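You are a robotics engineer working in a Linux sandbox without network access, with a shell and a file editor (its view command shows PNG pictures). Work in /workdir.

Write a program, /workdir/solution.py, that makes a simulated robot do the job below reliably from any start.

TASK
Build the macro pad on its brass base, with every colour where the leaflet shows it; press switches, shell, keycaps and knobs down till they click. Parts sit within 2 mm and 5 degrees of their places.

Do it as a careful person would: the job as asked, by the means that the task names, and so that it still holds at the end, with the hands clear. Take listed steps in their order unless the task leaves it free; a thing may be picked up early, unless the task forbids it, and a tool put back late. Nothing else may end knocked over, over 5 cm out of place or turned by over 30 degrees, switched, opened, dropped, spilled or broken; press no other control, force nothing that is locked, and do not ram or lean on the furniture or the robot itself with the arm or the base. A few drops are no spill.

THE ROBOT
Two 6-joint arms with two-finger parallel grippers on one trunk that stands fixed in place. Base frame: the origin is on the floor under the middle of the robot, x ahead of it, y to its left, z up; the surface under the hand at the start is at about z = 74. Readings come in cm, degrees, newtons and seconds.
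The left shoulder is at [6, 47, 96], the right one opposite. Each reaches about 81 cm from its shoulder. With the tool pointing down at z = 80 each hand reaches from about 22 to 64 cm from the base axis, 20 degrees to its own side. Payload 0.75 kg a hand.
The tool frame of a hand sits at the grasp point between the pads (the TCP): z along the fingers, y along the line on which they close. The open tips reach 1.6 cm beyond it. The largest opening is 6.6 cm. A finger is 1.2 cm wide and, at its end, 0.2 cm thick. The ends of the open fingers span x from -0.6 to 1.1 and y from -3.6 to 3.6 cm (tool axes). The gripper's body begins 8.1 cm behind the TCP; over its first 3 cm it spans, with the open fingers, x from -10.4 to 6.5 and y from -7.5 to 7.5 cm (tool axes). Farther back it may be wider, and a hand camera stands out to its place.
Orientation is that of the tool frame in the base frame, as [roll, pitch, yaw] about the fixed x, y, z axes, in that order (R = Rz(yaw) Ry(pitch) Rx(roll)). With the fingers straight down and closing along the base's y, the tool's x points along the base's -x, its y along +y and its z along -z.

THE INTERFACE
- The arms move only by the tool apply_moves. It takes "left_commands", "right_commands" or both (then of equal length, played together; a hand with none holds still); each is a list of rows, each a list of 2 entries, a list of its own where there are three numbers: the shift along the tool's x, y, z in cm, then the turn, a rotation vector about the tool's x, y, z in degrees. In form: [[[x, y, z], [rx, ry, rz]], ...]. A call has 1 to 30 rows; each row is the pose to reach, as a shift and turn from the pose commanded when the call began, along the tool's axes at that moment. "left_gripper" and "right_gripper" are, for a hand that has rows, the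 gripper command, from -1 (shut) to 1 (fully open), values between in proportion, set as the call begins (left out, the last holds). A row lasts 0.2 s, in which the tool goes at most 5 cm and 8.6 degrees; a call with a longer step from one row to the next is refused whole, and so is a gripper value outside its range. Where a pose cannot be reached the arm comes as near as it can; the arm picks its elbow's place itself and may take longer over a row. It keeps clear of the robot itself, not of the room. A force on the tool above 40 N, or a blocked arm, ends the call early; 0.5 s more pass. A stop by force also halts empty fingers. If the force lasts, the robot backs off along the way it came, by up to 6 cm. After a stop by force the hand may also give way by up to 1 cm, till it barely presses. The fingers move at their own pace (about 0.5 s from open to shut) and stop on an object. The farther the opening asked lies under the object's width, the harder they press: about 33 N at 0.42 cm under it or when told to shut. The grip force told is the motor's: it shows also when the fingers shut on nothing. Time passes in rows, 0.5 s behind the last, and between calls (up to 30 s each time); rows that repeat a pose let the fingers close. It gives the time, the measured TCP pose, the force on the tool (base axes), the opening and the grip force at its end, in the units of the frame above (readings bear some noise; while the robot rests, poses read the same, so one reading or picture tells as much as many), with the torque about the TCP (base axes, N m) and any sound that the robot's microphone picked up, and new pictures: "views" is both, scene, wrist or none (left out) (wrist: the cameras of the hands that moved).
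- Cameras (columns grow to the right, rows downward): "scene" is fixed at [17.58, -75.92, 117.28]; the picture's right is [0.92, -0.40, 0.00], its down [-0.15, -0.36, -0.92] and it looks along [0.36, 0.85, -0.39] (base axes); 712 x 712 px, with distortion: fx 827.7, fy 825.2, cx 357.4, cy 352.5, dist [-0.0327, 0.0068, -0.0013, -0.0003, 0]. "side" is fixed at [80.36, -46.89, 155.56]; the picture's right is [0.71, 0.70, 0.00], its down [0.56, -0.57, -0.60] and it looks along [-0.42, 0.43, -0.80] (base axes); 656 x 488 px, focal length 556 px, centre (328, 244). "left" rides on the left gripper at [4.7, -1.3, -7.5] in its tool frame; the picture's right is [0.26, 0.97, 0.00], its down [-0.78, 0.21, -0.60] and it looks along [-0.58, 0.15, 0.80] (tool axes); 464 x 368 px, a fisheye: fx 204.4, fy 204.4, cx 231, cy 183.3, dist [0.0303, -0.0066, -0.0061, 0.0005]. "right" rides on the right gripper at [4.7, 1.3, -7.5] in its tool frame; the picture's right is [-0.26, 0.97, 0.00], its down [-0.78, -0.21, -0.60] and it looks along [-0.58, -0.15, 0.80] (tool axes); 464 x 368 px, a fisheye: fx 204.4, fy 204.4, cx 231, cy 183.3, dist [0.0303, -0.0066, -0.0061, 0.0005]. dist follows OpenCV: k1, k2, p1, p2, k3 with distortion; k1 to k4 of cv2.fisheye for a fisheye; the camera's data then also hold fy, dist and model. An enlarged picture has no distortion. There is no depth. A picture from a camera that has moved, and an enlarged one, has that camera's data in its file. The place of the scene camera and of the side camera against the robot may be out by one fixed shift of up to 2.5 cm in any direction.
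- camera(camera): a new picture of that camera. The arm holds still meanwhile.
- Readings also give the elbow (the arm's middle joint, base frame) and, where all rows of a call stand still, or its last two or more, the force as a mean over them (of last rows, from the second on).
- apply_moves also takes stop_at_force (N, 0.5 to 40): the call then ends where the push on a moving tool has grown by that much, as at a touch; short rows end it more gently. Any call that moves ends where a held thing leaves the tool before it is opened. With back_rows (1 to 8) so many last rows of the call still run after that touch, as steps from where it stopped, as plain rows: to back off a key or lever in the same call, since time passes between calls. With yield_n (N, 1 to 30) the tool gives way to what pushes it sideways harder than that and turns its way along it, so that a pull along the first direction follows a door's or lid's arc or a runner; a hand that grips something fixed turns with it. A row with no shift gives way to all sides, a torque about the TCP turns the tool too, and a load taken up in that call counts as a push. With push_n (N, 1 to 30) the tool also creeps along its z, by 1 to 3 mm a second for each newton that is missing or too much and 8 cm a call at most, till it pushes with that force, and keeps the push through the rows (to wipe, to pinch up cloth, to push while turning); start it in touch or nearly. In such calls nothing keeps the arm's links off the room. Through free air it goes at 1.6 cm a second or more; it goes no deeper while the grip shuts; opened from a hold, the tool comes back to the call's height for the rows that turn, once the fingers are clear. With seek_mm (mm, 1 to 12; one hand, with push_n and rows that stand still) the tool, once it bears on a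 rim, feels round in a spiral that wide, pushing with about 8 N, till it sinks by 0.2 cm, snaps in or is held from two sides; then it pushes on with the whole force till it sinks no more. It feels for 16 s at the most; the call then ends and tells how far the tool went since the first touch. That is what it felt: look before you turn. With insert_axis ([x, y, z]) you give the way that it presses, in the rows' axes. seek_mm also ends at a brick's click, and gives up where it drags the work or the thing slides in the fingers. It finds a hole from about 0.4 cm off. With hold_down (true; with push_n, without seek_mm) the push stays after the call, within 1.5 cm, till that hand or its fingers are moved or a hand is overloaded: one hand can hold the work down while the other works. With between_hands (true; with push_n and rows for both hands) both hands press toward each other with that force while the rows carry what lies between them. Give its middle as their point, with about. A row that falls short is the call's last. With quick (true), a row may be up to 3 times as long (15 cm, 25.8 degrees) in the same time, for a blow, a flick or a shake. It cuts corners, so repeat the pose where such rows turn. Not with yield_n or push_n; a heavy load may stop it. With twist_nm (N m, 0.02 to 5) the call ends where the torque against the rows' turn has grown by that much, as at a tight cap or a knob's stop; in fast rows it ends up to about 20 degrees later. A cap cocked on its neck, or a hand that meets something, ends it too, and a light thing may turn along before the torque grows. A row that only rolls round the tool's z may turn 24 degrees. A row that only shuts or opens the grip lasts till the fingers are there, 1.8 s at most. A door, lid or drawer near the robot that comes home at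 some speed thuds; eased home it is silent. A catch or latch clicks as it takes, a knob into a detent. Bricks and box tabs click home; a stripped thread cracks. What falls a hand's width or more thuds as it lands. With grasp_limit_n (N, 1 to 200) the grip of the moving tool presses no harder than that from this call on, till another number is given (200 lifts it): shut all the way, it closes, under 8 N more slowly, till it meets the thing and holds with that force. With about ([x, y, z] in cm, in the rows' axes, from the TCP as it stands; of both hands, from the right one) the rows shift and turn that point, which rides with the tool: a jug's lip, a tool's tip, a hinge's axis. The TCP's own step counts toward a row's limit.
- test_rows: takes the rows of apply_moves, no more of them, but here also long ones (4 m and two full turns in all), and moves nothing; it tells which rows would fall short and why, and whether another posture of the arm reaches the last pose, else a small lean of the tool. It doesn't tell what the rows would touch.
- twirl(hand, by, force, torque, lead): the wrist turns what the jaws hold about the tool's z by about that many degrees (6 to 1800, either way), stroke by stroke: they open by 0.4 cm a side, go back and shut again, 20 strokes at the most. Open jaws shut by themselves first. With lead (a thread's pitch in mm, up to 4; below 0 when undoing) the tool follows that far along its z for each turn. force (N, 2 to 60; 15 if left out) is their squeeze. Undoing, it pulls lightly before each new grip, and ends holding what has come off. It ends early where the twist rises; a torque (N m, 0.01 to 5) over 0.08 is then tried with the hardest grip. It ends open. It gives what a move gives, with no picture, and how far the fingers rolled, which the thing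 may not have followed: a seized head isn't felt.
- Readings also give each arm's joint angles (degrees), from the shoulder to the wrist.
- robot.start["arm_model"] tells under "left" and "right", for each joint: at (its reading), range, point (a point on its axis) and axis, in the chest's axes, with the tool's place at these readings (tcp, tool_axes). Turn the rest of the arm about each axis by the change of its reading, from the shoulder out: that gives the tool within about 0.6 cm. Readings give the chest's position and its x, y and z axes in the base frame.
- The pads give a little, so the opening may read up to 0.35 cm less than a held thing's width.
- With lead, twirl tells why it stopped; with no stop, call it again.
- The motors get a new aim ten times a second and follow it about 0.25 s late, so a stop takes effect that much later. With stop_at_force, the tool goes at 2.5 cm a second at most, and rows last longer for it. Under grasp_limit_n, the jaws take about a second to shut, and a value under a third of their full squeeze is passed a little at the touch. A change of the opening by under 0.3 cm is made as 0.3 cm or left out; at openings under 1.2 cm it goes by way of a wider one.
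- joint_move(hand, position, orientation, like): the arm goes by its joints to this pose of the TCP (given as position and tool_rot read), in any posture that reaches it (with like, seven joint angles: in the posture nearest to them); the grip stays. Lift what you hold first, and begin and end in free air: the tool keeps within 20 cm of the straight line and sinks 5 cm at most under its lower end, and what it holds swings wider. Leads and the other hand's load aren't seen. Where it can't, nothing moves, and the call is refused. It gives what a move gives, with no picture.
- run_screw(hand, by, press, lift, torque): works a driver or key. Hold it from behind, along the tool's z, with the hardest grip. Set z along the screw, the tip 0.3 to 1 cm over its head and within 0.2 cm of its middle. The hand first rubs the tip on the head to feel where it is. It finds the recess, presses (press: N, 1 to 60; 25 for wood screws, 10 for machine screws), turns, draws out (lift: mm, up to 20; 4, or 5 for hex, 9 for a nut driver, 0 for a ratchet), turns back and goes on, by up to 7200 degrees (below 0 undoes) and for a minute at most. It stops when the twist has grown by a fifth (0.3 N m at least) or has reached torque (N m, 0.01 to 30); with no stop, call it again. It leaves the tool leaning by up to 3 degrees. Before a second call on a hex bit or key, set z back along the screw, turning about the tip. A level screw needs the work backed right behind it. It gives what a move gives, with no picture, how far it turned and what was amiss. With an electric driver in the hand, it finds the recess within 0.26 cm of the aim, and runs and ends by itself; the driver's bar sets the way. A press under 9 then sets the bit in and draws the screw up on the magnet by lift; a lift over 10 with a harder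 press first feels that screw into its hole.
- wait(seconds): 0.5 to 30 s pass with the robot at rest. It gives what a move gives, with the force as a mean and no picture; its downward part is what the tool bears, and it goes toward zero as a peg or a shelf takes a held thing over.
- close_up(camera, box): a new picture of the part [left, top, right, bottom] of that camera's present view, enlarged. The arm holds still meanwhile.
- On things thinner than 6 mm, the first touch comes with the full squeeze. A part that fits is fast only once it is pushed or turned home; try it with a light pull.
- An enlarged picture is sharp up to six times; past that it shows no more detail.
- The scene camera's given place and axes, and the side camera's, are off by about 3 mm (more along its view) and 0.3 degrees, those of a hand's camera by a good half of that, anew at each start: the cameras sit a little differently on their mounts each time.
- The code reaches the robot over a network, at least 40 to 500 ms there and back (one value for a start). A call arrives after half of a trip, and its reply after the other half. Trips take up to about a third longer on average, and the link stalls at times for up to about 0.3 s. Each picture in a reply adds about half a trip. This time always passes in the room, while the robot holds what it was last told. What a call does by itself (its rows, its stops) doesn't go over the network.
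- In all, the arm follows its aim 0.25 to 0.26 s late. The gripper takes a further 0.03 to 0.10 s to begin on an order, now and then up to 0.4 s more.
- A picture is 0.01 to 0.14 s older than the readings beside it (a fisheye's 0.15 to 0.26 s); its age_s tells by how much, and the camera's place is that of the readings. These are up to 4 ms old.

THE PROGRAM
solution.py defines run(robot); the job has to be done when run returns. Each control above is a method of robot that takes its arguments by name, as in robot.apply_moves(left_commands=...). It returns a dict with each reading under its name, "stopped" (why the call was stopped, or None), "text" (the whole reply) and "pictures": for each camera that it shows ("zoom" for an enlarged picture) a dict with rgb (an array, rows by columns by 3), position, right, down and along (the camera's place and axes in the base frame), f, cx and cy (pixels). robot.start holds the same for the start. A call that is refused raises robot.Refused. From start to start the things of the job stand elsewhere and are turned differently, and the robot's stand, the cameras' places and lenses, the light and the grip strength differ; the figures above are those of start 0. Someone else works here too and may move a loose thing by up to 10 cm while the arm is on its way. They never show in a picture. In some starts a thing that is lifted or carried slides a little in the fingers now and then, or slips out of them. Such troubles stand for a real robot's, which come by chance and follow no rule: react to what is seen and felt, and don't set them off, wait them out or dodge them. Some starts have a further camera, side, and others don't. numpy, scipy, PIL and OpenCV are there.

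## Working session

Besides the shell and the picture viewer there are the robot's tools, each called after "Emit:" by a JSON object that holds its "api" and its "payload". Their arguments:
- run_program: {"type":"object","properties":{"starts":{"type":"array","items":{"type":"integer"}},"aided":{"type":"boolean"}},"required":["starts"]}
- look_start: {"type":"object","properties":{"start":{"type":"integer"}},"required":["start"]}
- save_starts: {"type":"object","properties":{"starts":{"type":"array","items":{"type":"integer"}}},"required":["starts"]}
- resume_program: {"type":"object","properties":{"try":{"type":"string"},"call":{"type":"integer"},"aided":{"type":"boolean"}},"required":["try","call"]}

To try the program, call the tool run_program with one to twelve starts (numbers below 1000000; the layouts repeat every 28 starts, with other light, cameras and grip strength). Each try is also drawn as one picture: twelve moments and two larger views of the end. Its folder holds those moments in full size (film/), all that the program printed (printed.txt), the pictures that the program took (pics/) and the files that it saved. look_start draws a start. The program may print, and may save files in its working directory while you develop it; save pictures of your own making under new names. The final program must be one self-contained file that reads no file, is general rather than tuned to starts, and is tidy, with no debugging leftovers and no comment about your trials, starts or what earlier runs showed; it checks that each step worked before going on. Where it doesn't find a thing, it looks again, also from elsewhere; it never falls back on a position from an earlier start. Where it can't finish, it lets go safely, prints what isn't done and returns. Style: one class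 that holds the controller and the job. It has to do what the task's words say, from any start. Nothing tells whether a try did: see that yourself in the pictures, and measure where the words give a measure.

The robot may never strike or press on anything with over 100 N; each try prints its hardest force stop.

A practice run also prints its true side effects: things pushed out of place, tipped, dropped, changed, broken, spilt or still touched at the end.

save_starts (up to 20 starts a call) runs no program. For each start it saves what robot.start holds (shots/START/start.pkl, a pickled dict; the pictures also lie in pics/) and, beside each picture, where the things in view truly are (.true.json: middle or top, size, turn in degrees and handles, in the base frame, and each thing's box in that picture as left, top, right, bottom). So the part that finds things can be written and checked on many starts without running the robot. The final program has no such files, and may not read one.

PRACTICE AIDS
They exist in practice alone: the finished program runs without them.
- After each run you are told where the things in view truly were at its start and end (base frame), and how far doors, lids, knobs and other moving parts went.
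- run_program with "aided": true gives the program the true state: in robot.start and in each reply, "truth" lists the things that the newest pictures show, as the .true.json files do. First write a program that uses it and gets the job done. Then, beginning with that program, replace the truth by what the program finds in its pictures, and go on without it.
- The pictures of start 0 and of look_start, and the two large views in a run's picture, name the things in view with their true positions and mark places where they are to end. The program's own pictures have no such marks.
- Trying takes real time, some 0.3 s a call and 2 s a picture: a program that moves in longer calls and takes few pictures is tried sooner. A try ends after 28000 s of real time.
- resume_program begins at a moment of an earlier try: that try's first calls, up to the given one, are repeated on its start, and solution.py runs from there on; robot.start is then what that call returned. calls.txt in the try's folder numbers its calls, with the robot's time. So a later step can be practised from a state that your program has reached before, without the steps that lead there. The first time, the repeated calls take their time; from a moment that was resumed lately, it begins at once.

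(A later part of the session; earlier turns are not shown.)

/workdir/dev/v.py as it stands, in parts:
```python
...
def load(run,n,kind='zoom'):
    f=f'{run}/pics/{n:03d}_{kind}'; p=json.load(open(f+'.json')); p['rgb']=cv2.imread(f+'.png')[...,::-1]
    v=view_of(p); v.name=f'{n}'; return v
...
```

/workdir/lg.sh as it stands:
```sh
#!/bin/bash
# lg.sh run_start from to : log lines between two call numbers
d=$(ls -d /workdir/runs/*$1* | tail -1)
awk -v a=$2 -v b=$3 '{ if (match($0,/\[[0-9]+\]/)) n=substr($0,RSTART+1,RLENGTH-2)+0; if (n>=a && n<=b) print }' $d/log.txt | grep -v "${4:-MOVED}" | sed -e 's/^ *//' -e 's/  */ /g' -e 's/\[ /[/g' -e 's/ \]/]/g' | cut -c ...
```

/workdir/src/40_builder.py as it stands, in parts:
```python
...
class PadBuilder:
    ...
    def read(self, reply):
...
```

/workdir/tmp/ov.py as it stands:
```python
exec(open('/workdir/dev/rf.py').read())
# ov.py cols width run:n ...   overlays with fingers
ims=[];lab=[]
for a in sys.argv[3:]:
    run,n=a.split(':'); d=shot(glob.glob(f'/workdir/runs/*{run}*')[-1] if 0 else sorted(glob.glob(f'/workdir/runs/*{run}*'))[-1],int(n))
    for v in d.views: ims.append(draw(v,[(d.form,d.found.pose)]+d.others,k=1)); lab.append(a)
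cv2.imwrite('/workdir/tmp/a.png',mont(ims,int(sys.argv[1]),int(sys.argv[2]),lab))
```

```bash
cd /workdir && ./lg.sh 035_start202 140 400 "xxx" | cut -c1-150
```

```text
[141] v50 confirm cream shell [43.4 31.42 75.4 0.65 -0.68 89.98] d [-0.23 0.09 0.2 0.64 -0.78 1.58] 0.68 e312 0.4s 
[141] v51 confirm cream shell [43.4 31.43 75.36 0.19 -0.63 -90.02] d [-0.23 0.1 0.16 0.18 -0.72 1.58] 0.89 e465 0.1s 
err [0. -0.07 0.15 -0.02] tilt 0.6/0 hand [0.02 -0.16 -0.1 0.38 0.96 0.7]
[141] > seize left silver plate hold [0. 0. 0.05 0. 0. 180.] cost -0.25
[145] v52 measure silver plate [59.68 31.45 75.18 0.41 -1. -89.99] d [0.11 0.02 -0.16 0.46 -0.12 0.17] 0.73 e475 0.2s 
[145] v53 measure silver plate [59.68 31.45 75.18 0.43 -1.01 -89.99] d [0. -0. -0. 0.01 -0.01 0.] 0.73 e474 1.2s 
err [0.03 -0.16 0.08 0.] tilt 0.8/0 hand [-0.02 -0.15 0. 0.13 1.14 0.7]
[148] lower 3 (np.float64(1.05), 0.2) [0.02 0.01 1.11 -0.06 -0.29 0.3] [-3.7 1.4 1.4] 5.4
[150] v54 measure silver plate [59.63 31.44 75.3 0.26 -0.66 -89.99] d [0. -0. 0.02 0.05 0.09 0.01] 0.74 e512 0.1s 
err [0.03 -0.16 0.09 0.01] tilt 0.8/0 hand [-0.02 -0.15 -0.01 0.13 1.07 0.7]
[153] lower 3 (0, 0.08) [-0.06 0.01 -0.07 -0.1 -0.07 -0.2] [-1.2 0.4 0.9] 5.4
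grip 4.08 [-0.6 0. 2.8]
[157] v55 measure_grip silver plate [59.34 31.5 77.69 0.41 0.17 -90.] d [-0.01 -0.05 -0.03 -0.01 0.01 -0.01] 0.72 e471 0.2s 
[157] > insert left silver plate
STOPPED 158 stopped in row 5 (left hand): the held thing left the tool; the commanded pose is now the measured one
[158] TROUBLE in insert: stopped in row 5 (left hand): the held thing left the tool; the commanded pose is now the measured one
[158] > recover
[158] > let_go left
== assemble silver plate: call 161 t 228
[161] > assemble silver plate
[161] > lies_ready left silver plate
[161] > look_out left [59.03 31.57 74.]
[164] v56 confirm silver plate [58.76 31.75 75.39 -0.08 -2.05 88.47] d [-0.01 0.17 0.19 -0.08 -2.05 0.07] 0.65 e178 0.3s 
[164] v57 confirm silver plate [58.77 31.73 75.35 0.24 -2.03 -91.45] d [-0. 0.16 0.15 0.24 -2.03 0.14] 0.78 e236 0.1s 
err [-0.07 -0.07 0.13 -0.45] tilt 1.9/0 hand [0.02 -0.15 -0.13 0.44 0.94 0.72]
[164] > ready_pad left
[164] > seize left silver plate hold [0. 0. 0.05 0. 0. 180.] cost -0.25
[168] v58 measure silver plate [58.83 31.7 75.2 0.43 -1.55 -91.44] d [0.11 -0.03 -0.13 0.19 0.36 0.01] 0.73 e475 0.2s 
[168] v59 measure silver plate [58.83 31.7 75.2 0.46 -1.3 -91.44] d [-0. 0. 0. 0.03 0.25 0.01] 0.73 e474 1.1s 
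err [0.01 -0.1 0.12 -0.43] tilt 1.7/0 hand [-0.02 -0.14 -0.02 0.42 0.81 0.73]
[173] lower 5 (np.float64(1.05), 0.2) [-0.08 -0.02 0.92 -0. -0.25 -0.04] [1. -0.8 0.4] 5.37
[175] v60 measure silver plate [58.78 31.68 75.29 0.43 -1.22 -91.43] d [-0.03 -0.02 -0.03 0.06 0.46 0.01] 0.74 e511 0.1s 
err [-0.01 -0.12 0.12 -0.35] tilt 1.3/0 hand [-0.01 -0.14 0.01 0.27 0.78 0.81]
[178] lower 3 (0, 0.08) [0. -0.05 0.02 -0.26 -0.78 -0.14] [-1. 0.3 0.7] 5.37
grip 4.08 [-0.9 0.2 3.]
[182] v61 measure_grip silver plate [59.01 31.61 78.96 0.21 -1.41 -91.31] d [-0. -0.04 -0.03 0.05 0.32 0.03] 0.72 e471 0.1s 
[182] > insert left silver plate
[187] v62 measure_grip silver plate [33.47 -2.64 79.92 -0.1 -1.05 -88.97] d [-0. -0. -0. 0.04 0.36 0.01] 0.69 e440 0.4s 
[189] v63 measure brass base [28.5 -2.55 73.99 0.09 0.26 -89.06] d [0.02 0.08 -0.01 0.08 0.25 -0.03] 0.77 e502 0.1s 
[189] v64 measure brass base [28.49 -2.55 73.98 0.08 0.47 -89.06] d [-0.01 0. -0.01 -0.01 0.22 0.] 0.77 e504 0.9s 
err [-0.12 -0.53 0. 0.21] tilt 0.0/0 hand [-0.02 -0.19 -0.1 0.57 0.68 1.02]
[199] lower 9 (3.1, 0.15) [0.33 0.12 3.13 0.8 -1.07 -0.01] [-0.1 0.2 -0.1] 4.08
[201] v65 measure_grip silver plate [28.84 -2.49 78.8 0.84 -1.11 -88.81] d [-0. -0. 0. 0.04 -0.05 -0.02] 0.69 e436 0.3s 
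[203] v66 measure brass base [28.42 -2.64 74.01 -0.08 -0.08 -88.88] d [-0.06 -0.02 0.01 -0.09 -0.09 -0.09] 0.54 e95 0.2s 
err [-0.12 -0.52 0. 0.24] tilt 0.0/0 hand [0.04 -0.18 -0.1 0.56 0.76 1.12]
[211] lower 8 (2.3000000000000003, 0.04) [0.3 0.14 2.34 1.3 -0.87 0.04] [0.9 -1.3 -0.4] 4.08
[223] lower 11 (2.3000000000000003, 0.04) [0.3 0.03 2.38 1.59 -0.56 -0.06] [1. -3.4 0.] 4.08
[233] lower 9 (2.3000000000000003, 0.04) [0.28 0.13 2.32 2.69 -0.34 0.04] [0.3 1.3 -1.5] 4.08
[237] lower 3 (2.3000000000000003, 0.04) [0.43 0.02 2.69 1.2 -1.07 0.03] [-1.4 1.7 0.6] 4.08
[242] lower 5 (0.0, 0.2, 0.5) [0.37 0.05 0.56 1.69 -0.66 0.14] [-0.8 1.7 8.9] 4.08
[242] > stir left
[245] lower 2 (0.0, 0.2, 0.5) [0.39 -0. 0.51 1.49 -0.66 0.14] [-0.5 0.9 12.5] 4.08
[245] > stir left
[248] lower 2 (0.0, 0.2, 0.5) [0.39 0.04 0.44 1.89 -0.55 0.04] [-2.2 2. 15.5] 4.08
[248] > stir left
[249] TROUBLE in insert: the silver plate doesn't slide into its place
[249] > recover
[252] > put_down left
STOPPED 253 stopped in row 8 (left hand): the held thing left the tool; the commanded pose is now the measured one
[253] TROUBLE in put_down: stopped in row 8 (left hand): the held thing left the tool; the commanded pose is now the measured one
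[253] > recover
[253] > let_go left
== assemble silver plate: call 256 t 384
[256] > assemble silver plate
[256] > lies_ready left silver plate
[256] > look_out left [39.25 3.42 74.]
[259] v67 confirm silver plate [34.18 0.31 74.12 0.24 0.32 89.67] d [0.23 0.01 -0.08 0.24 0.32 1.27] 0.15 e-41 0.2s NO
[259] v68 confirm silver plate [34.17 0.35 74.23 0.91 0.3 -90.26] d [0.22 0.05 0.03 0.92 0.29 1.34] 0.15 e-43 0.1s NO
[260] v69 confirm silver plate [33.38 -2.92 74.29 -0.66 -0.67 91.45] d [-0.57 0.18 0.09 -0.66 -0.67 -0.21] 0.17 e-38 0.2s NO
[260] v70 confirm silver plate [33.38 -3.06 74.33 -0.66 -0.3 -88.54] d [-0.57 0.03 0.13 -0.66 -0.3 -0.21] 0.16 e-40 0.2s NO
[261] v71 confirm silver plate [34.21 3.58 74.13 -0.13 0.2 89.63] d [0.26 -0.12 -0.07 -0.13 0.2 1.23] 0.13 e-51 0.2s NO
[261] v72 confirm silver plate [34.21 3.6 74.1 -0.37 0.29 -90.39] d [0.26 -0.1 -0.1 -0.37 0.29 1.21] 0.13 e-52 0.2s NO
[262] v73 confirm silver plate [33.5 -6.26 74.77 1.61 -0.13 91.3] d [-0.45 0.23 0.57 1.61 -0.12 -0.38] 0.14 e-53 0.3s NO
[262] v74 confirm silver plate [33.49 -6.17 74.77 2.38 0.05 -88.76] d [-0.46 0.32 0.57 2.38 0.06 -0.43] 0.14 e-53 0.3s NO
[262] > look_out left [43. 10. 74.]
[265] v75 confirm silver plate [34.23 -0.05 73.91 0.05 -0.35 89.68] d [0.16 -0.15 -0.29 0.05 -0.35 1.28] 0.14 e-42 0.3s NO
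[265] v76 confirm silver plate [34.24 -0.09 73.91 0.1 -0.37 -90.3] d [0.16 -0.2 -0.29 0.1 -0.37 1.3] 0.13 e-43 0.2s NO
[266] v77 confirm silver plate [33.42 -3.25 74.45 2.61 0.04 91.] d [-0.39 0.04 0.25 2.61 -0.02 2.6] 0.14 e-45 0.3s NO
[266] v78 confirm silver plate [33.43 -3.04 74.5 1.93 0.13 -88.87] d [-0.39 0.24 0.3 1.93 0.08 2.73] 0.14 e-46 0.2s NO
[267] v79 confirm silver plate [34.25 3.68 74.36 0.96 0.1 89.69] d [0.18 0.17 0.16 0.96 0.09 1.29] 0.11 e-53 0.2s NO
[267] v80 confirm silver plate [34.25 3.54 74.24 1.18 0.09 -90.32] d [0.18 0.04 0.04 1.18 0.08 1.28] 0.11 e-54 0.2s NO
[268] v81 confirm silver plate [38.44 0.75 73.89 -0.63 -1.27 89.64] d [-0.07 -0.14 -0.31 -0.64 -1.27 1.25] 0.60 e142 0.2s NO
[268] v82 confirm silver plate [38.44 0.65 73.9 0.3 -0.86 -90.3] d [-0.08 -0.24 -0.3 0.29 -0.86 1.3] 0.72 e189 0.1s 
err [0.12 -0.39 -0.06 -0.29] tilt 0.8/180 hand [0.04 -0.17 -0.09 0.46 0.74 1.12]
[268] > ready_pad left
[268] > seize left silver plate hold [0. 0. 0.4 0. 0. 180.] cost -0.15
[272] v83 measure silver plate [38.3 0.55 73.98 0.21 -0.07 -90.23] d [-0.12 -0.06 0.04 -0.01 0.73 0.06] 0.75 e498 0.2s 
[272] v84 measure silver plate [38.3 0.55 73.98 0.21 0.1 -90.23] d [-0. 0. 0. 0. 0.17 0.] 0.75 e498 0.9s 
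err [0.01 -0.44 -0.03 -0.35] tilt 0.2/180 hand [0.05 -0.17 -0.1 0.43 0.71 1.01]
[276] lower 4 (np.float64(1.05), 0.2) [0.02 -0.04 1.13 -0.34 0.03 -0.04] [-1.6 2. 1.1] 5.37
[278] v85 measure silver plate [38.3 0.55 73.99 0.08 -0.16 -90.36] d [-0.01 -0. 0.02 -0.09 -0.1 -0.02] 0.78 e554 0.1s 
err [-0. -0.45 -0.03 -0.34] tilt 0.2/180 hand [0.05 -0.17 -0.11 0.37 0.79 1.03]
[281] lower 3 (0, 0.08) [-0.02 0.02 -0.12 -0.08 0.02 0.07] [0.3 0. 0.4] 5.37
grip 4.08 [1.5 -1.1 5.3]
[285] v86 measure_grip silver plate [38.45 0.34 77.55 -0.48 -0.8 -90.39] d [0.03 -0.06 -0.01 -0.12 -0.34 0.05] 0.76 e508 0.1s 
[285] > insert left silver plate
[290] v87 measure_grip silver plate [33.29 -2.82 80.19 -1.14 -0.61 -88.73] d [-0. 0. 0. 0.02 0.23 -0.] 0.76 e507 0.1s 
[292] v88 measure brass base [28.51 -2.56 73.98 0.1 0.43 -88.76] d [0.03 0.06 -0.02 0.1 0.42 0.02] 0.76 e338 0.1s 
[292] v89 measure brass base [28.5 -2.56 73.98 0.02 0.99 -88.72] d [-0.01 0. -0.01 -0.08 0.55 0.04] 0.78 e348 0.9s 
err [-0.11 -0.52 0. 0.36] tilt 0.0/0 hand [-0.04 -0.18 -0.08 0.68 0.6 1.13]
[298] lower 5 (3.1, 0.15) [0.01 0.03 3.15 0.52 -0.11 -0.15] [0.2 -0.7 0.7] 4.08
[300] v90 measure_grip silver plate [28.51 -2.58 78.81 0.5 -0.26 -88.82] d [0. -0. -0. -0.02 -0.16 -0.03] 0.79 e535 0.1s 
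[300] v91 measure brass base [28.49 -2.62 74. 0. 0.02 -88.64] d [0. 0. 0. 0. 0. 0.] 0.00 e0 0.0s NO
[303] lower 3 (2.3000000000000003, 0.04) [-0. -0.03 2.29 0.39 0.23 -0.08] [-1.8 3.9 -0.5] 4.08
[308] lower 5 (0.0, 0.2, 0.5) [0.07 -0.09 0.48 0.49 0.23 0.22] [-2.7 4.4 8.2] 4.08
[308] > stir left
[311] lower 2 (0.0, 0.2, 0.5) [0.1 -0.14 0.37 0.39 0.32 0.32] [-0.7 1.6 12.3] 4.08
[311] > stir left
[314] lower 2 (0.0, 0.2, 0.5) [0.09 -0.1 0.23 0.68 0.43 0.23] [-1.8 3.4 15.] 4.08
[314] > stir left
[315] TROUBLE in insert: the silver plate doesn't slide into its place
[315] > recover
[318] > put_down left
[325] lower 5 (0.8, 0.05) [0.01 0.01 0.58 -0.01 -0.07 0.22] [0. -0.4 -0.2] 4.08
[327] lower 2 (0, 0.2) [-0.03 -0.04 0.08 -0.11 0.03 0.12] [-1.5 2.4 0.9] 4.08
[327] > let_go left
== assemble silver plate: call 330 t 497
[330] > assemble silver plate
[330] > lies_ready left silver plate
[330] > look_out left [38.21 0.51 74.]
[334] v92 confirm silver plate [33.33 -1.86 74.44 -0.72 -0.13 91.44] d [-0.36 -0.01 0.24 -0.72 -0.13 -0.24] 0.19 e-28 0.2s NO
[334] v93 confirm silver plate [33.32 -1.68 74.39 -0.18 -0.5 -88.6] d [-0.37 0.16 0.19 -0.18 -0.5 -0.27] 0.18 e-29 0.2s NO
[335] v94 confirm silver plate [34.15 1.55 74.28 0.17 -0.09 89.13] d [0.2 -0. 0.08 0.17 -0.09 0.73] 0.15 e-41 0.2s NO
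[335] v95 confirm silver plate [34.14 1.57 74.37 -0.03 -0.11 -90.9] d [0.19 0.01 0.17 -0.03 -0.11 0.7] 0.15 e-42 0.2s NO
[336] v96 confirm silver plate [33.4 -5.18 74.28 -0.46 -0.27 91.4] d [-0.29 0.07 0.08 -0.47 -0.25 3.] 0.16 e-41 0.2s NO
[336] v97 confirm silver plate [33.4 -5.19 74.26 -0.37 -0.43 -88.6] d [-0.29 0.05 0.06 -0.39 -0.42 3.] 0.16 e-42 0.2s NO
[337] v98 confirm silver plate [38.35 0.61 74.31 1.72 -0.59 89.33] d [-0.04 -0.16 0.11 1.72 -0.6 0.92] 0.62 e188 0.2s 
[337] v99 confirm silver plate [38.39 0.62 74.13 0.36 -2.03 -90.85] d [-0. -0.15 -0.07 0.35 -2.03 0.74] 0.72 e242 0.1s 
err [-0.03 -0.38 0.13 0.14] tilt 2.0/180 hand [-0.04 -0.18 -0.08 0.62 0.63 1.13]
[337] > ready_pad left
[337] > seize left silver plate hold [0. 0. 0.25 0. 0. 180.] cost -0.19
MOVED 339 silver pad plate [38.4, 1.0, 74.2] -91.0 -> [45.4, 3.5, 74.2] -85.0 tilt 180 [74.0, 74.5]
[341] v100 measure silver plate [38.24 0.62 74.15 0.22 -1.93 -91.06] d [-0.13 0.01 0.01 -0.12 0.03 -0.2] 0.02 e-231 0.4s NO
[341] v101 measure silver plate [37.71 -1.25 74.02 0.36 -2.84 -90.1] d [-0.53 -1.88 -0.13 0.11 -0.91 0.95] 0.03 e-206 1.1s NO
[341] TROUBLE in seize: the silver plate isn't where it was
[341] > recover
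== assemble silver plate: call 345 t 518
[345] > assemble silver plate
[345] > lies_ready left silver plate
[345] > look_out left [38.37 0.62 74.]
[348] v102 confirm silver plate [45.39 3.1 74.05 -0.02 -5.16 95.28] d [0.29 -0.14 -0.15 -0.03 -5.16 0.35] 0.61 e194 0.3s 
[348] v103 confirm silver plate [45.39 3.08 74.13 -0.23 1.23 -84.48] d [0.3 -0.15 -0.07 -0.22 1.23 0.58] 0.70 e243 0.1s 
err [0.03 -0.41 0.15 0.52] tilt 1.1/180 hand [-0.04 -0.18 -0.07 0.72 0.57 1.13]
[348] > ready_pad left
[348] > seize left silver plate hold [-3. 0. 0.25 0. 0. 180.] cost -0.16
[352] v104 measure silver plate [45.29 3.11 73.98 0.14 0.4 -84.46] d [-0.14 0.02 -0.17 0.35 -0.72 0.02] 0.72 e397 0.1s 
[352] v105 measure silver plate [45.29 3.11 73.98 0.2 -0.51 -84.45] d [0. -0. -0.01 0.06 -0.91 0.] 0.73 e404 0.8s 
err [-0.16 -0.42 0.06 0.54] tilt 1.2/180 hand [-0.04 -0.18 -0. -0.05 0.86 1.13]
[355] lower 3 (np.float64(1.05), 0.2) [-0.02 -0.02 1.06 0.48 0.54 0.09] [-0.4 0.1 1.5] 5.4
[357] v106 measure silver plate [45.26 3.09 74.08 -0.19 0.79 -84.5] d [0.02 0. 0.02 0.01 -0.39 -0.04] 0.75 e503 0.1s 
err [-0.15 -0.41 0.06 0.53] tilt 0.9/180 hand [-0.04 -0.18 -0.02 -0.1 0.91 1.14]
[360] lower 3 (0, 0.08) [0.08 -0. 0.01 0.61 0.51 0.01] [0.4 -1.6 1.1] 5.4
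grip 4.08 [-2.2 3.2 -0.4]
[364] v107 measure_grip silver plate [44.98 3.38 76.22 0.74 1.19 -84.87] d [0.03 -0.03 0.03 -0.01 -0.49 -0.3] 0.75 e453 0.1s 
[364] > insert left silver plate
[369] v108 measure_grip silver plate [32.98 -2.4 78.62 0.37 -0.06 -88.59] d [-0. -0. -0. 0.03 -0.2 -0.] 0.75 e457 0.1s 
[371] v109 measure brass base [28.54 -2.62 73.97 0.11 0.61 -88.67] d [0.05 0. -0.03 0.11 0.6 -0.03] 0.72 e253 0.1s 
[371] v110 measure brass base [28.53 -2.62 73.96 0.02 1.48 -88.63] d [-0.01 -0. -0.02 -0.09 0.86 0.04] 0.74 e265 0.8s 
err [0.06 -0.42 0. 0.35] tilt 0.0/0 hand [-0.01 -0.15 0.04 1.78 0.04 1.11]
[375] lower 3 (3.1, 0.15) [-0.08 0.06 2.94 0.4 0.26 -0.34] [-2.4 4.3 -0.1] 4.08
[377] v111 measure_grip silver plate [28.57 -2.55 78.58 0.44 0.29 -88.97] d [0. -0. -0. 0.04 0.01 0.02] 0.74 e445 0.1s 
[377] v112 measure brass base [28.66 -2.62 74. -0. 0.02 -88.65] d [0. 0. 0. 0. 0. 0.] 0.00 e0 0.0s NO
[384] lower 7 (2.3000000000000003, 0.04) [-0.01 0.02 2.19 0.44 0.16 -0.02] [0. -0.2 -0.1] 4.08
[389] lower 5 (0.0, 0.2, 0.5) [0.06 -0.08 0.61 0.33 0.36 0.18] [-0.1 0.8 12.1] 4.08
[389] > stir left
[392] lower 2 (0.0, 0.2, 0.5) [0.22 -0.12 0.46 0.14 0.26 0.07] [0.7 -1.5 12.5] 4.08
[392] > stir left
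[395] lower 2 (0.0, 0.2, 0.5) [0.2 -0.05 0.35 0.53 0.47 -0.01] [0.6 0.8 14.9] 4.08
[395] > stir left
[396] TROUBLE in insert: the silver plate doesn't slide into its place
[396] > recover
[399] > put_down left
```

```bash
cd /workdir && ./lg.sh 035_start205 805 884 "xxx" | cut -c1-150; echo; ./lg.sh 035_start209 820 856 "xxx" | cut -c1-150
```

```text
[806] lower 5 (0.0, 0.2, 0.5) [0.06 -0. 0.09 -0.73 0.42 -0.12] [-0.5 -1.3 7.4] 1.72
[807] bear 8 dz -0.03 [-1. 0.4 15.] 1.72
SOUND 808 heard: snap
[808] bear 14 dz -0.26 [1.9 4.8 16.7] 1.72
[808] > let_go right
[813] v190 measure brass base [29. -2.65 74.03 0.1 -0.24 -90.14] d [0.02 -0. 0.01 0.07 -0.32 0.02] 0.63 e584 0.3s 
err [0.28 0.44 0.01 -1.15] tilt 0.1/0 hand [0.4 0.45 -0.4 -1.32 -0.58 -1.43]
[814] v191 measure green keycap [28.97 -0.11 76.85 -0.4 0.56 -90.43] d [-0.05 0.05 0.26 0.19 0.05 -0.15] 0.77 e122 0.1s 
[814] v192 measure green keycap [28.96 -0.11 76.85 -0.38 0.55 -90.43] d [-0. -0. 0. 0.02 -0.01 0.] 0.77 e122 0.4s 
err [0.27 0.39 0.04 0.58] tilt 0.7/0 hand [0.41 0.44 -0.41 -1.33 -0.58 -1.43]
SITS True [-0.01 0.05 0.04 -2.] 0
== assemble blue keycap: call 814 t 1275
[814] > assemble blue keycap
[814] > lies_ready right blue keycap
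[814] > ready_pad right
[814] > seize right blue keycap hold [0. 0. 0.42 0. 0. 0.] cost -0.19
[818] v193 measure blue keycap [42.64 -10.36 74.24 -0.15 0.12 -89.02] d [-0.18 0.03 -0.02 -0.37 0.12 0.17] 0.83 e117 0.1s 
[818] v194 measure blue keycap [42.64 -10.36 74.24 -0.2 0.13 -89.02] d [0. 0. -0. -0.05 0.01 0.] 0.83 e117 0.3s 
err [0.38 0.44 -0.16 -0.05] tilt 0.1/0 hand [0.44 0.44 -0.41 -1.31 -0.66 -1.45]
[821] lower 3 (np.float64(1.5550000000000002), 0.2) [0.04 -0.1 1.5 -0.03 0.02 0.] [1.1 -0.2 2.] 3.0
[822] v195 measure blue keycap [42.7 -10.37 74.23 -0.08 0.06 -89.14] d [0.03 -0.01 -0.01 -0.01 -0.01 -0.09] 0.83 e137 0.0s 
err [0.39 0.44 -0.16 -0.09] tilt 0.1/0 hand [0.42 0.44 -0.4 -1.34 -0.68 -1.42]
[825] lower 3 (0, 0.08) [0.03 -0.05 0.01 -0.01 -0.01 -0.13] [-1.6 -1.9 1.4] 3.0
grip 1.72 [0.2 -1.6 2.6]
[828] v196 measure_grip blue keycap [42.68 -10.57 76.84 -0.47 -0.56 -89.27] d [0.07 -0.04 0.12 -0.08 -0.85 0.23] 0.83 e136 0.1s 
[828] > insert right blue keycap
[832] v197 measure_grip blue keycap [29.02 -1.95 80.2 -0. 0.44 -90.11] d [0. 0.03 -0.06 -0.05 0.33 0.05] 0.79 e125 0.1s 
[834] v198 measure brass base [29.01 -2.65 74. 0.11 0.01 -90.16] d [0.01 0.02 -0.02 0.08 -0.06 -0.02] 0.62 e401 0.2s 
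[834] v199 measure brass base [29.01 -2.64 73.99 0.14 -0.18 -90.15] d [0.01 0. -0.01 0.03 -0.19 0.] 0.62 e403 1.6s 
err [0.3 0.44 0.01 -1.14] tilt 0.1/0 hand [0.42 0.43 -0.4 -1.32 -0.52 -1.41]
[837] lower 3 (1.6, 0.15) [0.06 0.02 1.55 -0.69 0.41 -0.07] [0.6 0.8 1.] 1.72
[838] v200 measure_grip blue keycap [29.05 -1.98 78.32 -0.83 0.4 -90.17] d [0. 0. -0.01 -0.17 -0.09 0.04] 0.78 e125 0.1s 
[840] v201 measure brass base [28.97 -2.66 74.02 0.14 -0.11 -90.19] d [-0.03 0.01 0.01 0.11 -0.19 -0.05] 0.61 e365 0.2s 
err [0.29 0.43 0.01 -1.17] tilt 0.1/0 hand [0.45 0.44 -0.4 -1.25 -0.41 -1.41]
[846] lower 6 (0.7999999999999999, 0.04) [0.09 0.08 0.66 -0.93 0.54 -0.] [-1.1 -2.8 -0.4] 1.72
[852] lower 5 (0.7999999999999999, 0.04) [-0.01 0.06 0.65 -1.92 0.95 0.07] [0.6 2.6 1.3] 1.72
[855] lower 3 (0.0, 0.2, 0.5) [-0.07 0.05 0.26 -1.92 1.05 -0.03] [-0.4 -0.8 11.7] 1.72
[856] bear 8 dz -0.06 [0.3 0.2 15.1] 1.72
[857] bear 14 dz -0.16 [1.8 0.9 17.7] 1.72
[858] bear 20 dz -0.53 [1.1 2.7 27.5] 1.76
[858] > let_go right
MOVED 860 blue pad keycap [28.5, -2.4, 77.7] -90.0 -> [27.7, -3.1, 77.7] -94.0 tilt 124 [76.6, 78.8]
MOVED 861 blue pad keycap [27.7, -3.1, 77.7] -94.0 -> [26.8, -3.0, 77.3] -93.0 tilt 180 [76.7, 77.9]
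[863] v202 measure brass base [29.08 -2.66 74.03 0.22 0.08 -90.31] d [0.09 0. 0.02 0.19 0. -0.13] 0.56 e438 0.6s 
err [0.27 0.43 0.01 -0.28] tilt 0.1/0 hand [0.44 0.44 -0.42 -1.29 -0.3 -1.4]
[864] v203 measure blue keycap [29.16 -2.27 76.64 -3.44 -4.15 -90.59] d [0.32 -0.21 0.34 -1.43 -5.19 -0.25] 0.48 e49 0.2s NO
[864] v204 measure blue keycap [28.96 -2.36 76.83 -10.63 -3.66 -92.69] d [-0.2 -0.09 0.19 -7.05 0.21 -2.1] 0.50 e55 0.4s NO
SITS False [0.58 -2. -0.06 -3.] 180
[864] TROUBLE in assemble: the blue keycap doesn't lie in its place
[864] > recover
== assemble blue keycap: call 868 t 1358
[868] > assemble blue keycap
[868] > lies_ready right blue keycap
[868] > look_out right [28.84 -2.06 74.]
[871] v205 confirm blue keycap [27.3 -2.06 75.21 0.41 -0.37 -92.57] d [0.22 0.52 -1.55 0.42 -0.36 -2.57] 0.61 e30 0.0s 
err [0.46 0.94 -1.42 0.43] tilt 0.5/180 hand [0.44 0.44 -0.35 -1.2 -0.25 -1.4]
[871] > seize right blue keycap hold [0. 0. 0.22 0. 0. 0.] cost 0.42
[874] v206 measure blue keycap [27.48 -1.75 75.05 1.02 0.61 -92.84] d [0.22 0.31 -0.23 0.62 0.88 -0.26] 0.51 e50 0.2s 
[874] v207 measure blue keycap [27.48 -1.75 75.06 1.59 0.74 -92.81] d [-0. 0. 0.01 0.57 0.13 0.04] 0.51 e49 0.3s 
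err [0.68 1.18 -1.55 0.2] tilt 0.7/180 hand [0.41 0.39 -0.26 -1.65 -0.16 -1.38]
[879] lower 4 (np.float64(1.5550000000000002), 0.2) [-0.05 0.08 1.98 -0.58 0.24 0.03] [-2.5 -4.8 7.8] 3.0
[880] v208 measure blue keycap [27.46 -1.91 75.37 0.18 0.25 -92.85] d [-0.02 -0.09 0.22 -0.53 0.02 -0.04] 0.48 e54 0.1s NO
[880] TROUBLE in seize: the blue keycap isn't where it was
[880] > recover
== assemble blue keycap: call 884 t 1383
[884] > assemble blue keycap
[884] > lies_ready right blue keycap
[884] > look_out right [27.48 -1.82 74.]

[820] lower 7 (0, 0.08) [-0.02 0.04 0.07 -0.36 0.85 -0.2] [-2.6 -0.7 0.1] 3.04
grip 1.64 [-2.6 -1.5 -0.7]
[823] v191 measure_grip green keycap [50.89 -31.97 77.43 -0.77 2.2 -90.78] d [-0. -0.02 0.02 -0.36 2.09 -0.25] 0.77 e135 0.1s 
[823] > insert right green keycap
STOPPED 825 stopped in row 9 (right hand): the held thing left the tool; the commanded pose is now the measured one
[825] TROUBLE in insert: stopped in row 9 (right hand): the held thing left the tool; the commanded pose is now the measured one
[825] > recover
[825] > let_go right
== assemble green keycap: call 828 t 1307
[828] > assemble green keycap
[828] > lies_ready right green keycap
[828] > look_out right [45.44 -18.3 74.]
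[831] v192 confirm green keycap [49.27 -27.57 72.6 1.06 -1.64 -136.65] d [0.83 -0.17 -1.8 1.11 -1.61 -3.47] 0.59 e26 0.1s 
err [0.76 -0.77 -1.66 -180.65] tilt 1.5/180 hand [-0.44 0.09 0.16 1.4 -3.72 0.98]
[831] > ready_pad right
[831] > seize right green keycap hold [0. 0. 0.57 0. 0. 0.] cost 0.81
[834] v193 measure green keycap [48.74 -27.12 73.45 1.29 -2.84 -136.29] d [-0.42 0.65 0.71 0.68 -1.47 0.34] 0.40 e32 0.2s NO
[834] v194 measure green keycap [48.51 -27.07 73.84 -0.56 -0.66 -136.45] d [-0.23 0.05 0.4 -1.85 2.18 -0.16] 0.52 e60 0.4s 
err [0.11 -0.07 -0.56 -180.45] tilt 0.9/180 hand [-0.44 0.09 0.16 1.4 -3.72 0.98]
[839] lower 4 (np.float64(1.5550000000000002), 0.2) [-0.03 -0.07 1.57 -0.23 0.63 0.03] [-2.5 -0.3 0.9] 3.04
[840] v195 measure green keycap [48.59 -27.06 73.87 -0.35 -0.57 -136.44] d [0.08 0. 0.02 0.21 0.09 0.01] 0.40 e40 0.1s NO
[840] TROUBLE in seize: the green keycap isn't where it was
[840] > recover
== assemble green keycap: call 844 t 1332
[844] > assemble green keycap
[844] > lies_ready right green keycap
[844] > look_out right [48.51 -27.07 74.]
[847] v196 confirm green keycap [48.81 -27.19 73.21 -1.23 0.58 -137.27] d [0.56 0.14 -1.19 -1.25 0.54 -4.08] 0.61 e31 0.0s 
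err [0.55 0.06 -0.99 -181.26] tilt 0.7/180 hand [-0.44 0.09 0.32 1.82 -4.27 0.98]
[847] > ready_pad right
[847] > seize right green keycap hold [0. 0. 0.57 0. 0. 0.] cost 0.13
[850] v197 measure green keycap [48.65 -27.27 73.79 1.69 -0.84 -136.33] d [-0.3 -0.33 0.38 2.3 -1.09 0.94] 0.51 e56 0.2s 
[850] v198 measure green keycap [48.75 -27.16 73.91 2.56 -4.11 -136.28] d [0.1 0.11 0.12 0.87 -3.27 -0.03] 0.57 e69 0.5s 
err [0.35 -0.16 -0.49 -180.28] tilt 4.8/180 hand [-0.44 0.09 0.32 1.82 -4.27 0.98]
MOVED 852 green pad keycap [48.6, -27.0, 75.0] 44.0 -> [49.2, -26.9, 75.0] 44.0 tilt 180 [74.4, 75.5]
MOVED 852 blue pad keycap [51.4, -22.7, 75.0] -90.0 -> [52.0, -22.6, 75.0] -90.0 tilt 0 [74.4, 75.5]
MOVED 852 grey pad keycap [51.3, -35.9, 75.0] -90.0 -> [52.0, -35.8, 75.0] -90.0 tilt 0 [74.4, 75.5]
MOVED 852 gold pad knob [46.4, -35.0, 75.1] -90.0 -> [47.0, -34.8, 75.1] -90.0 tilt 0 [74.4, 75.9]
MOVED 852 silver pad knob [46.4, -28.0, 75.1] -90.0 -> [47.0, -27.8, 75.1] -90.0 tilt 0 [74.4, 75.9]
MOVED 852 black key parts tray [51.4, -31.5, 74.7] -90.0 -> [52.0, -31.4, 74.7] -90.0 tilt 0 [74.0, 75.4]
[853] lower 3 (np.float64(1.5550000000000002), 0.2) [-0.12 -0.03 0.28 -0.91 1.64 -0.02] [-0.5 0.6 6.6] 3.0
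[854] v199 measure green keycap [48.86 -27.26 73.98 2.97 -4.83 -136.3] d [0.1 -0.1 0.07 0.41 -0.72 -0.04] 0.11 e-41 0.1s NO
[854] TROUBLE in seize: the green keycap isn't where it was
[854] > recover
== assemble green keycap: call 858 t 1355
```

```bash
cd /workdir && cat tmp/j.py; python3 tmp/j.py 035_start202 left 188 212
```

```text
exec(open('/workdir/dev/rf.py').read())
run=sorted(glob.glob(f'/workdir/runs/*{sys.argv[1]}*'))[-1]; h=int(sys.argv[2]); a,b=map(int,sys.argv[3:5])
st=pickle.load(open(sorted(glob.glob(run+'/state_*'))[0],'rb')); ch=st['hands'][h].chain
LAG=np.array([-0.06,-1.15,-0.3,0,0,0]); J=pickle.load(open(run+'/joints.pkl','rb'))
for k in range(1,len(J)-1):
    n=J[k][0]
    if a<=n<=b:
        q0,_,_,_=J[k-1][2][h]; q,f,T,C0=J[k][2][h]; C=J[k+1][2][h][3]; aim0=backward(ch,C0,q); aim=backward(ch,C,q)
        print(n,'p',T[:3,3],'dq',q-q0,'daim',aim-aim0,'slack',aim-q-LAG,f.round())Traceback (most recent call last):
  File "/workdir/tmp/j.py", line 2, in <module>
    run=sorted(glob.glob(f'/workdir/runs/*{sys.argv[1]}*'))[-1]; h=int(sys.argv[2]); a,b=map(int,sys.argv[3:5])
                                                                   ~~~^^^^^^^^^^^^^
ValueError: invalid literal for int() with base 10: 'left'
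```

```bash
cd /workdir && python3 tmp/j.py 035_start202 0 188 212 | sed -e 's/  */ /g'; python3 -c "
import pickle,glob
exec(open('dev/rf.py').read())
st=pickle.load(open(sorted(glob.glob('runs/035_start202/state_*'))[0],'rb')); print(st['hands'][0].chain.limits)"; python3 tmp/j.py 035_start205 1 840 859 | sed -e 's/  */ /g'
```

```text
190 p [29.01 -2.88 82.12] dq [ 4.15 -5.02 8.74 -0.31 -3.64 4.46] daim [ 4.39 -7.69 8.84 -0.27 -3.61 4.7 ] slack [ 0.15 -1.02 0.57 1.43 -0.01 -0.42] [ 3. -7. -1.]
191 p [29.01 -2.75 81.88] dq [ 0.09 0.22 0.06 -0.42 0.1 0.23] daim [-0.06 2.42 -0. -0.61 0.06 0. ] slack [ 0. 1.17 0.51 1.24 -0.05 -0.65] [ 1. -2. 1.]
192 p [28.8 -2.63 81.26] dq [ 0.15 0.66 -0.03 -0.01 0.13 0.05] daim [ 0.05 0.72 -0. -0.02 -0.13 0.03] slack [-0.1 1.23 0.54 1.23 -0.3 -0.66] [-2. 3. 0.]
193 p [28.82 -2.65 80.82] dq [-0.06 0.39 0.15 0.14 -0.6 -0.29] daim [-0. 0.4 0. 0.06 -0.24 -0.05] slack [-0.04 1.25 0.39 1.15 0.05 -0.43] [ 1. -1. 1.]
194 p [28.8 -2.73 80.55] dq [ 0.02 0.24 0.09 0.08 -0.51 0.01] daim [-0.01 0.29 0. 0.1 -0.39 -0.12] slack [-0.07 1.3 0.3 1.17 0.17 -0.55] [ 1. -1. 1.]
195 p [28.8 -2.61 80.42] dq [-0.09 0.07 0.12 0.11 0.07 -0.13] daim [-0.01 0.08 0. 0.07 -0.11 -0.04] slack [ 0. 1.31 0.17 1.13 -0. -0.46] [-2. 1. 1.]
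196 p [28.74 -2.71 80.41] dq [ 0.09 0.09 -0.15 0.04 -0.02 0.17] daim [ 0. -1.01 0. 0.05 -0.13 -0.04] slack [-0.08 0.21 0.33 1.14 -0.11 -0.67] [-0. -2. -1.]
197 p [28.71 -2.61 80.43] dq [-0.02 -0.08 0.1 0.01 0.19 -0.03] daim [-0.01 -0. 0. 0.04 0.11 0.02] slack [-0.08 0.29 0.22 1.16 -0.19 -0.62] [-1. 1. -0.]
198 p [28.76 -2.64 80.45] dq [ 0.03 0.03 -0.09 -0.2 -0.02 0.11] daim [-0.01 -0. 0. 0.01 -0.11 -0.01] slack [-0.12 0.26 0.31 1.37 -0.29 -0.74] [-2. 2. -1.]
199 p [28.81 -2.68 80.49] dq [-0.06 -0.05 0.02 0.09 -0.15 -0.09] daim [-0. -0. 0. -0.05 0.04 0.03] slack [-0.06 0.31 0.3 1.24 -0.1 -0.62] [-0. 0. -0.]
204 p [28.82 -2.75 80.5 ] dq [ 0. 0.07 -0.15 0.05 -0.01 -0.11] daim [ 0.03 0.66 0. 0.07 -0.3 -0.02] slack [-0.03 0.9 0.45 1.26 -0.39 -0.52] [-2. 3. 0.]
205 p [28.81 -2.76 80.35] dq [ 0.05 0.12 0.09 -0.11 -0.24 0.2 ] daim [ 0.01 0.42 0. 0.02 0.11 -0.05] slack [-0.06 1.21 0.37 1.39 -0.05 -0.76] [-1. 4. 0.]
206 p [28.79 -2.84 80.24] dq [ 0.03 0.11 0.02 0.08 -0.3 0.21] daim [ 0.01 0.34 0. -0.03 -0.12 0.05] slack [-0.08 1.44 0.34 1.28 0.13 -0.92] [-1. 2. 1.]
207 p [28.71 -2.52 79.69] dq [-0.03 0.66 -0.17 -0.07 0.67 -0.33] daim [-0.01 0.29 0. 0.03 -0.02 0.04] slack [-0.06 1.07 0.51 1.38 -0.55 -0.54] [-2. 6. 0.]
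208 p [28.75 -2.71 79.69] dq [ 0.07 -0.02 0.05 -0.09 -0.6 0.12] daim [ 0.01 -0.77 0. -0.05 -0.01 -0.07] slack [-0.12 0.32 0.46 1.42 0.05 -0.74] [ 1. -2. -0.]
209 p [28.75 -2.68 79.69] dq [-0.03 0.03 -0.07 0.06 0.16 -0.26] daim [-0.01 -0.02 0. -0.01 -0.06 0.02] slack [-0.09 0.27 0.53 1.35 -0.17 -0.46] [ 0. -1. -0.]
210 p [28.74 -2.65 79.7 ] dq [ 0.01 0. -0.03 -0.05 0.13 0.43] daim [-0.01 -0. 0. 0.02 0.06 -0.07] slack [-0.11 0.26 0.56 1.42 -0.24 -0.96] [ 0. -2. 0.]
211 p [28.72 -2.67 79.7 ] dq [-0.02 -0.02 0.04 0.14 -0.07 -0.17] daim [-0.01 -0. 0. -0.01 0.01 0.13] slack [-0.1 0.28 0.52 1.26 -0.16 -0.66] [ 1. -1. -0.]
212 p [29.12 -2.67 81.12] dq [-0.02 -0.87 -1.19 -1.02 2.07 0.16] daim [-0. -2.59 -1.23 -1.09 1.89 0.4 ] slack [-0.07 -1.44 0.48 1.2 -0.34 -0.41] [ 0. 0. -2.]
[[-175.  175.]
 [-104.   70.]
 [   2.  178.]
 [-175.  175.]
 [-105.  126.]
 [-175.  175.]]
841 p [28.58 -2.01 80.18] dq [ 0.1 0.4 0.12 -0.1 -0.34 -0.06] daim [ 0.01 0.46 -0. 0.1 -0.38 0.01] slack [-0.01 0.55 0.06 0.09 0.24 -0.06] [1. 1. 1.]
842 p [28.52 -1.9 79.77] dq [ 0.1 0.47 -0.02 0.07 -0.54 0.15] daim [ 0.01 0.32 -0. 0.01 -0.41 -0.02] slack [-0.1 0.4 0.09 0.04 0.37 -0.23] [1. 0. 1.]
843 p [28.49 -2.05 79.75] dq [-0.06 -0.02 0.08 0.03 0.29 -0.06] daim [-0.03 -0.1 0. 0.03 -0.05 -0. ] slack [-0.07 0.32 0. 0.04 0.03 -0.17] [-1. -4. 1.]
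844 p [28.67 -2.06 79.73] dq [-0.17 0.07 -0.09 -0.05 -0.11 -0.15] daim [-0.02 -0.02 0. 0.01 -0.13 -0.02] slack [ 0.07 0.23 0.09 0.1 0. -0.04] [-1. -0. 1.]
845 p [28.6 -2.02 79.71] dq [-0.02 -0.02 0.1 0.31 -0.15 -0.07] daim [ 0.02 -0. 0. 0.02 0.03 0.03] slack [ 0.11 0.26 -0.01 -0.19 0.18 0.06] [-1. -3. -0.]
846 p [28.66 -1.93 79.72] dq [ 0.04 0.07 -0.16 -0.14 -0.1 0.1 ] daim [ 0.01 -0. 0. 0.02 -0.12 0.02] slack [ 0.08 0.19 0.15 -0.03 0.16 -0.02] [-1. -3. -0.]
847 p [28.69 -1.97 80.42] dq [-0.02 -0.23 -1.05 -0.12 2.04 0.1 ] daim [-0. -2.61 -0.8 -0.11 1.62 0.29] slack [ 0.1 -2.18 0.4 -0.02 -0.26 0.16] [ 1. 0. -2.]
848 p [28.53 -1.99 80.05] dq [ 0.17 0.39 0.05 -0.05 -0.14 0.29] daim [ 0.04 3.04 0. -0. 0.24 -0.15] slack [-0.03 0.47 0.35 0.02 0.13 -0.28] [1. 0. 2.]
849 p [28.49 -2.06 79.91] dq [ 0.02 0.05 0.21 -0.05 -0.17 -0.06] daim [ 0. 0.28 -0. -0.01 -0.29 -0.01] slack [-0.05 0.7 0.14 0.06 0. -0.23] [-0. -0. 1.]
850 p [28.51 -1.97 79.84] dq [-0.05 0.01 0.14 0.22 -0.49 -0.17] daim [-0.02 -0.4 0. 0.01 -0.22 -0.06] slack [-0.02 0.29 -0. -0.15 0.27 -0.12] [1. 0. 1.]
851 p [28.68 -1.92 80.02] dq [-0.11 0.02 -0.43 -0.11 0.36 -0.05] daim [-0.03 -0. 0. 0.03 -0.21 -0.05] slack [ 0.06 0.28 0.42 -0.01 -0.3 -0.13] [-2. -3. 0.]
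852 p [28.56 -1.95 79.71] dq [ 0.13 0.36 -0.01 -0.06 -0.03 0.06] daim [ 0.02 0.44 -0. -0.03 0.37 0.03] slack [-0.05 0.36 0.44 0.03 0.1 -0.15] [1. 3. 1.]
853 p [28.47 -1.99 79.41] dq [ 0.04 0.33 0.01 0.09 -0.08 -0. ] daim [ 0. 0.54 -0. -0. -0.37 -0.02] slack [-0.09 0.56 0.43 -0.07 -0.19 -0.17] [1. 1. 1.]
854 p [28.49 -1.97 79.34] dq [ 0. 0.03 0.09 -0.04 -0.26 0.11] daim [-0. 0.31 -0. 0.02 -0.25 -0.02] slack [-0.09 0.84 0.33 -0.01 -0.18 -0.3 ] [-2. -0. 7.]
855 p [28.5 -1.96 79.32] dq [-0.02 -0.01 0.07 0.05 -0.14 -0.05] daim [ 0. 0.3 -0. -0.01 -0.18 0.03] slack [-0.06 1.15 0.27 -0.07 -0.23 -0.22] [-0. -1. 12.]
856 p [28.47 -1.95 79.26] dq [ 0.03 0.05 0.03 0. -0.08 0.03] daim [0.06 1.03 0.5 0.05 0.19 0.22] slack [-0.03 2.14 0.74 -0.03 0.05 -0.03] [ 0. 0. 15.]
857 p [28.51 -1.97 79.1 ] dq [-0.05 0.16 0.03 0. -0.19 -0.06] daim [ 0.03 0.75 0.39 -0.01 -0.38 0.03] slack [ 0.05 2.73 1.09 -0.04 -0.13 0.06] [ 2. 1. 18.]
858 p [28.44 -2.02 78.57] dq [ 0.12 0.49 0.21 -0.19 -0.57 0.09] daim [-0.05 0.86 0.39 -0.17 -0.22 -0.06] slack [-0.12 3.11 1.27 -0.01 0.22 -0.09] [ 1. 3. 28.]
859 p [28.44 -2.02 78.58] dq [-0.02 -0.07 0.11 0.05 -0.13 -0.05] daim [ 0.12 -3.11 -1.27 0.01 -0.22 0.09] slack [ 0.02 0.07 -0.11 -0.05 0.13 0.05] [-2. -4. 6.]
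```

```bash
cd /workdir && python3 -W ignore tmp/ov.py 4 400 035_start205:200 035_start205:203 035_start205:206 035_start205:208 035_start209:194 035_start209:195 035_start202:61 035_start202:85
```

```text
(no output)
```

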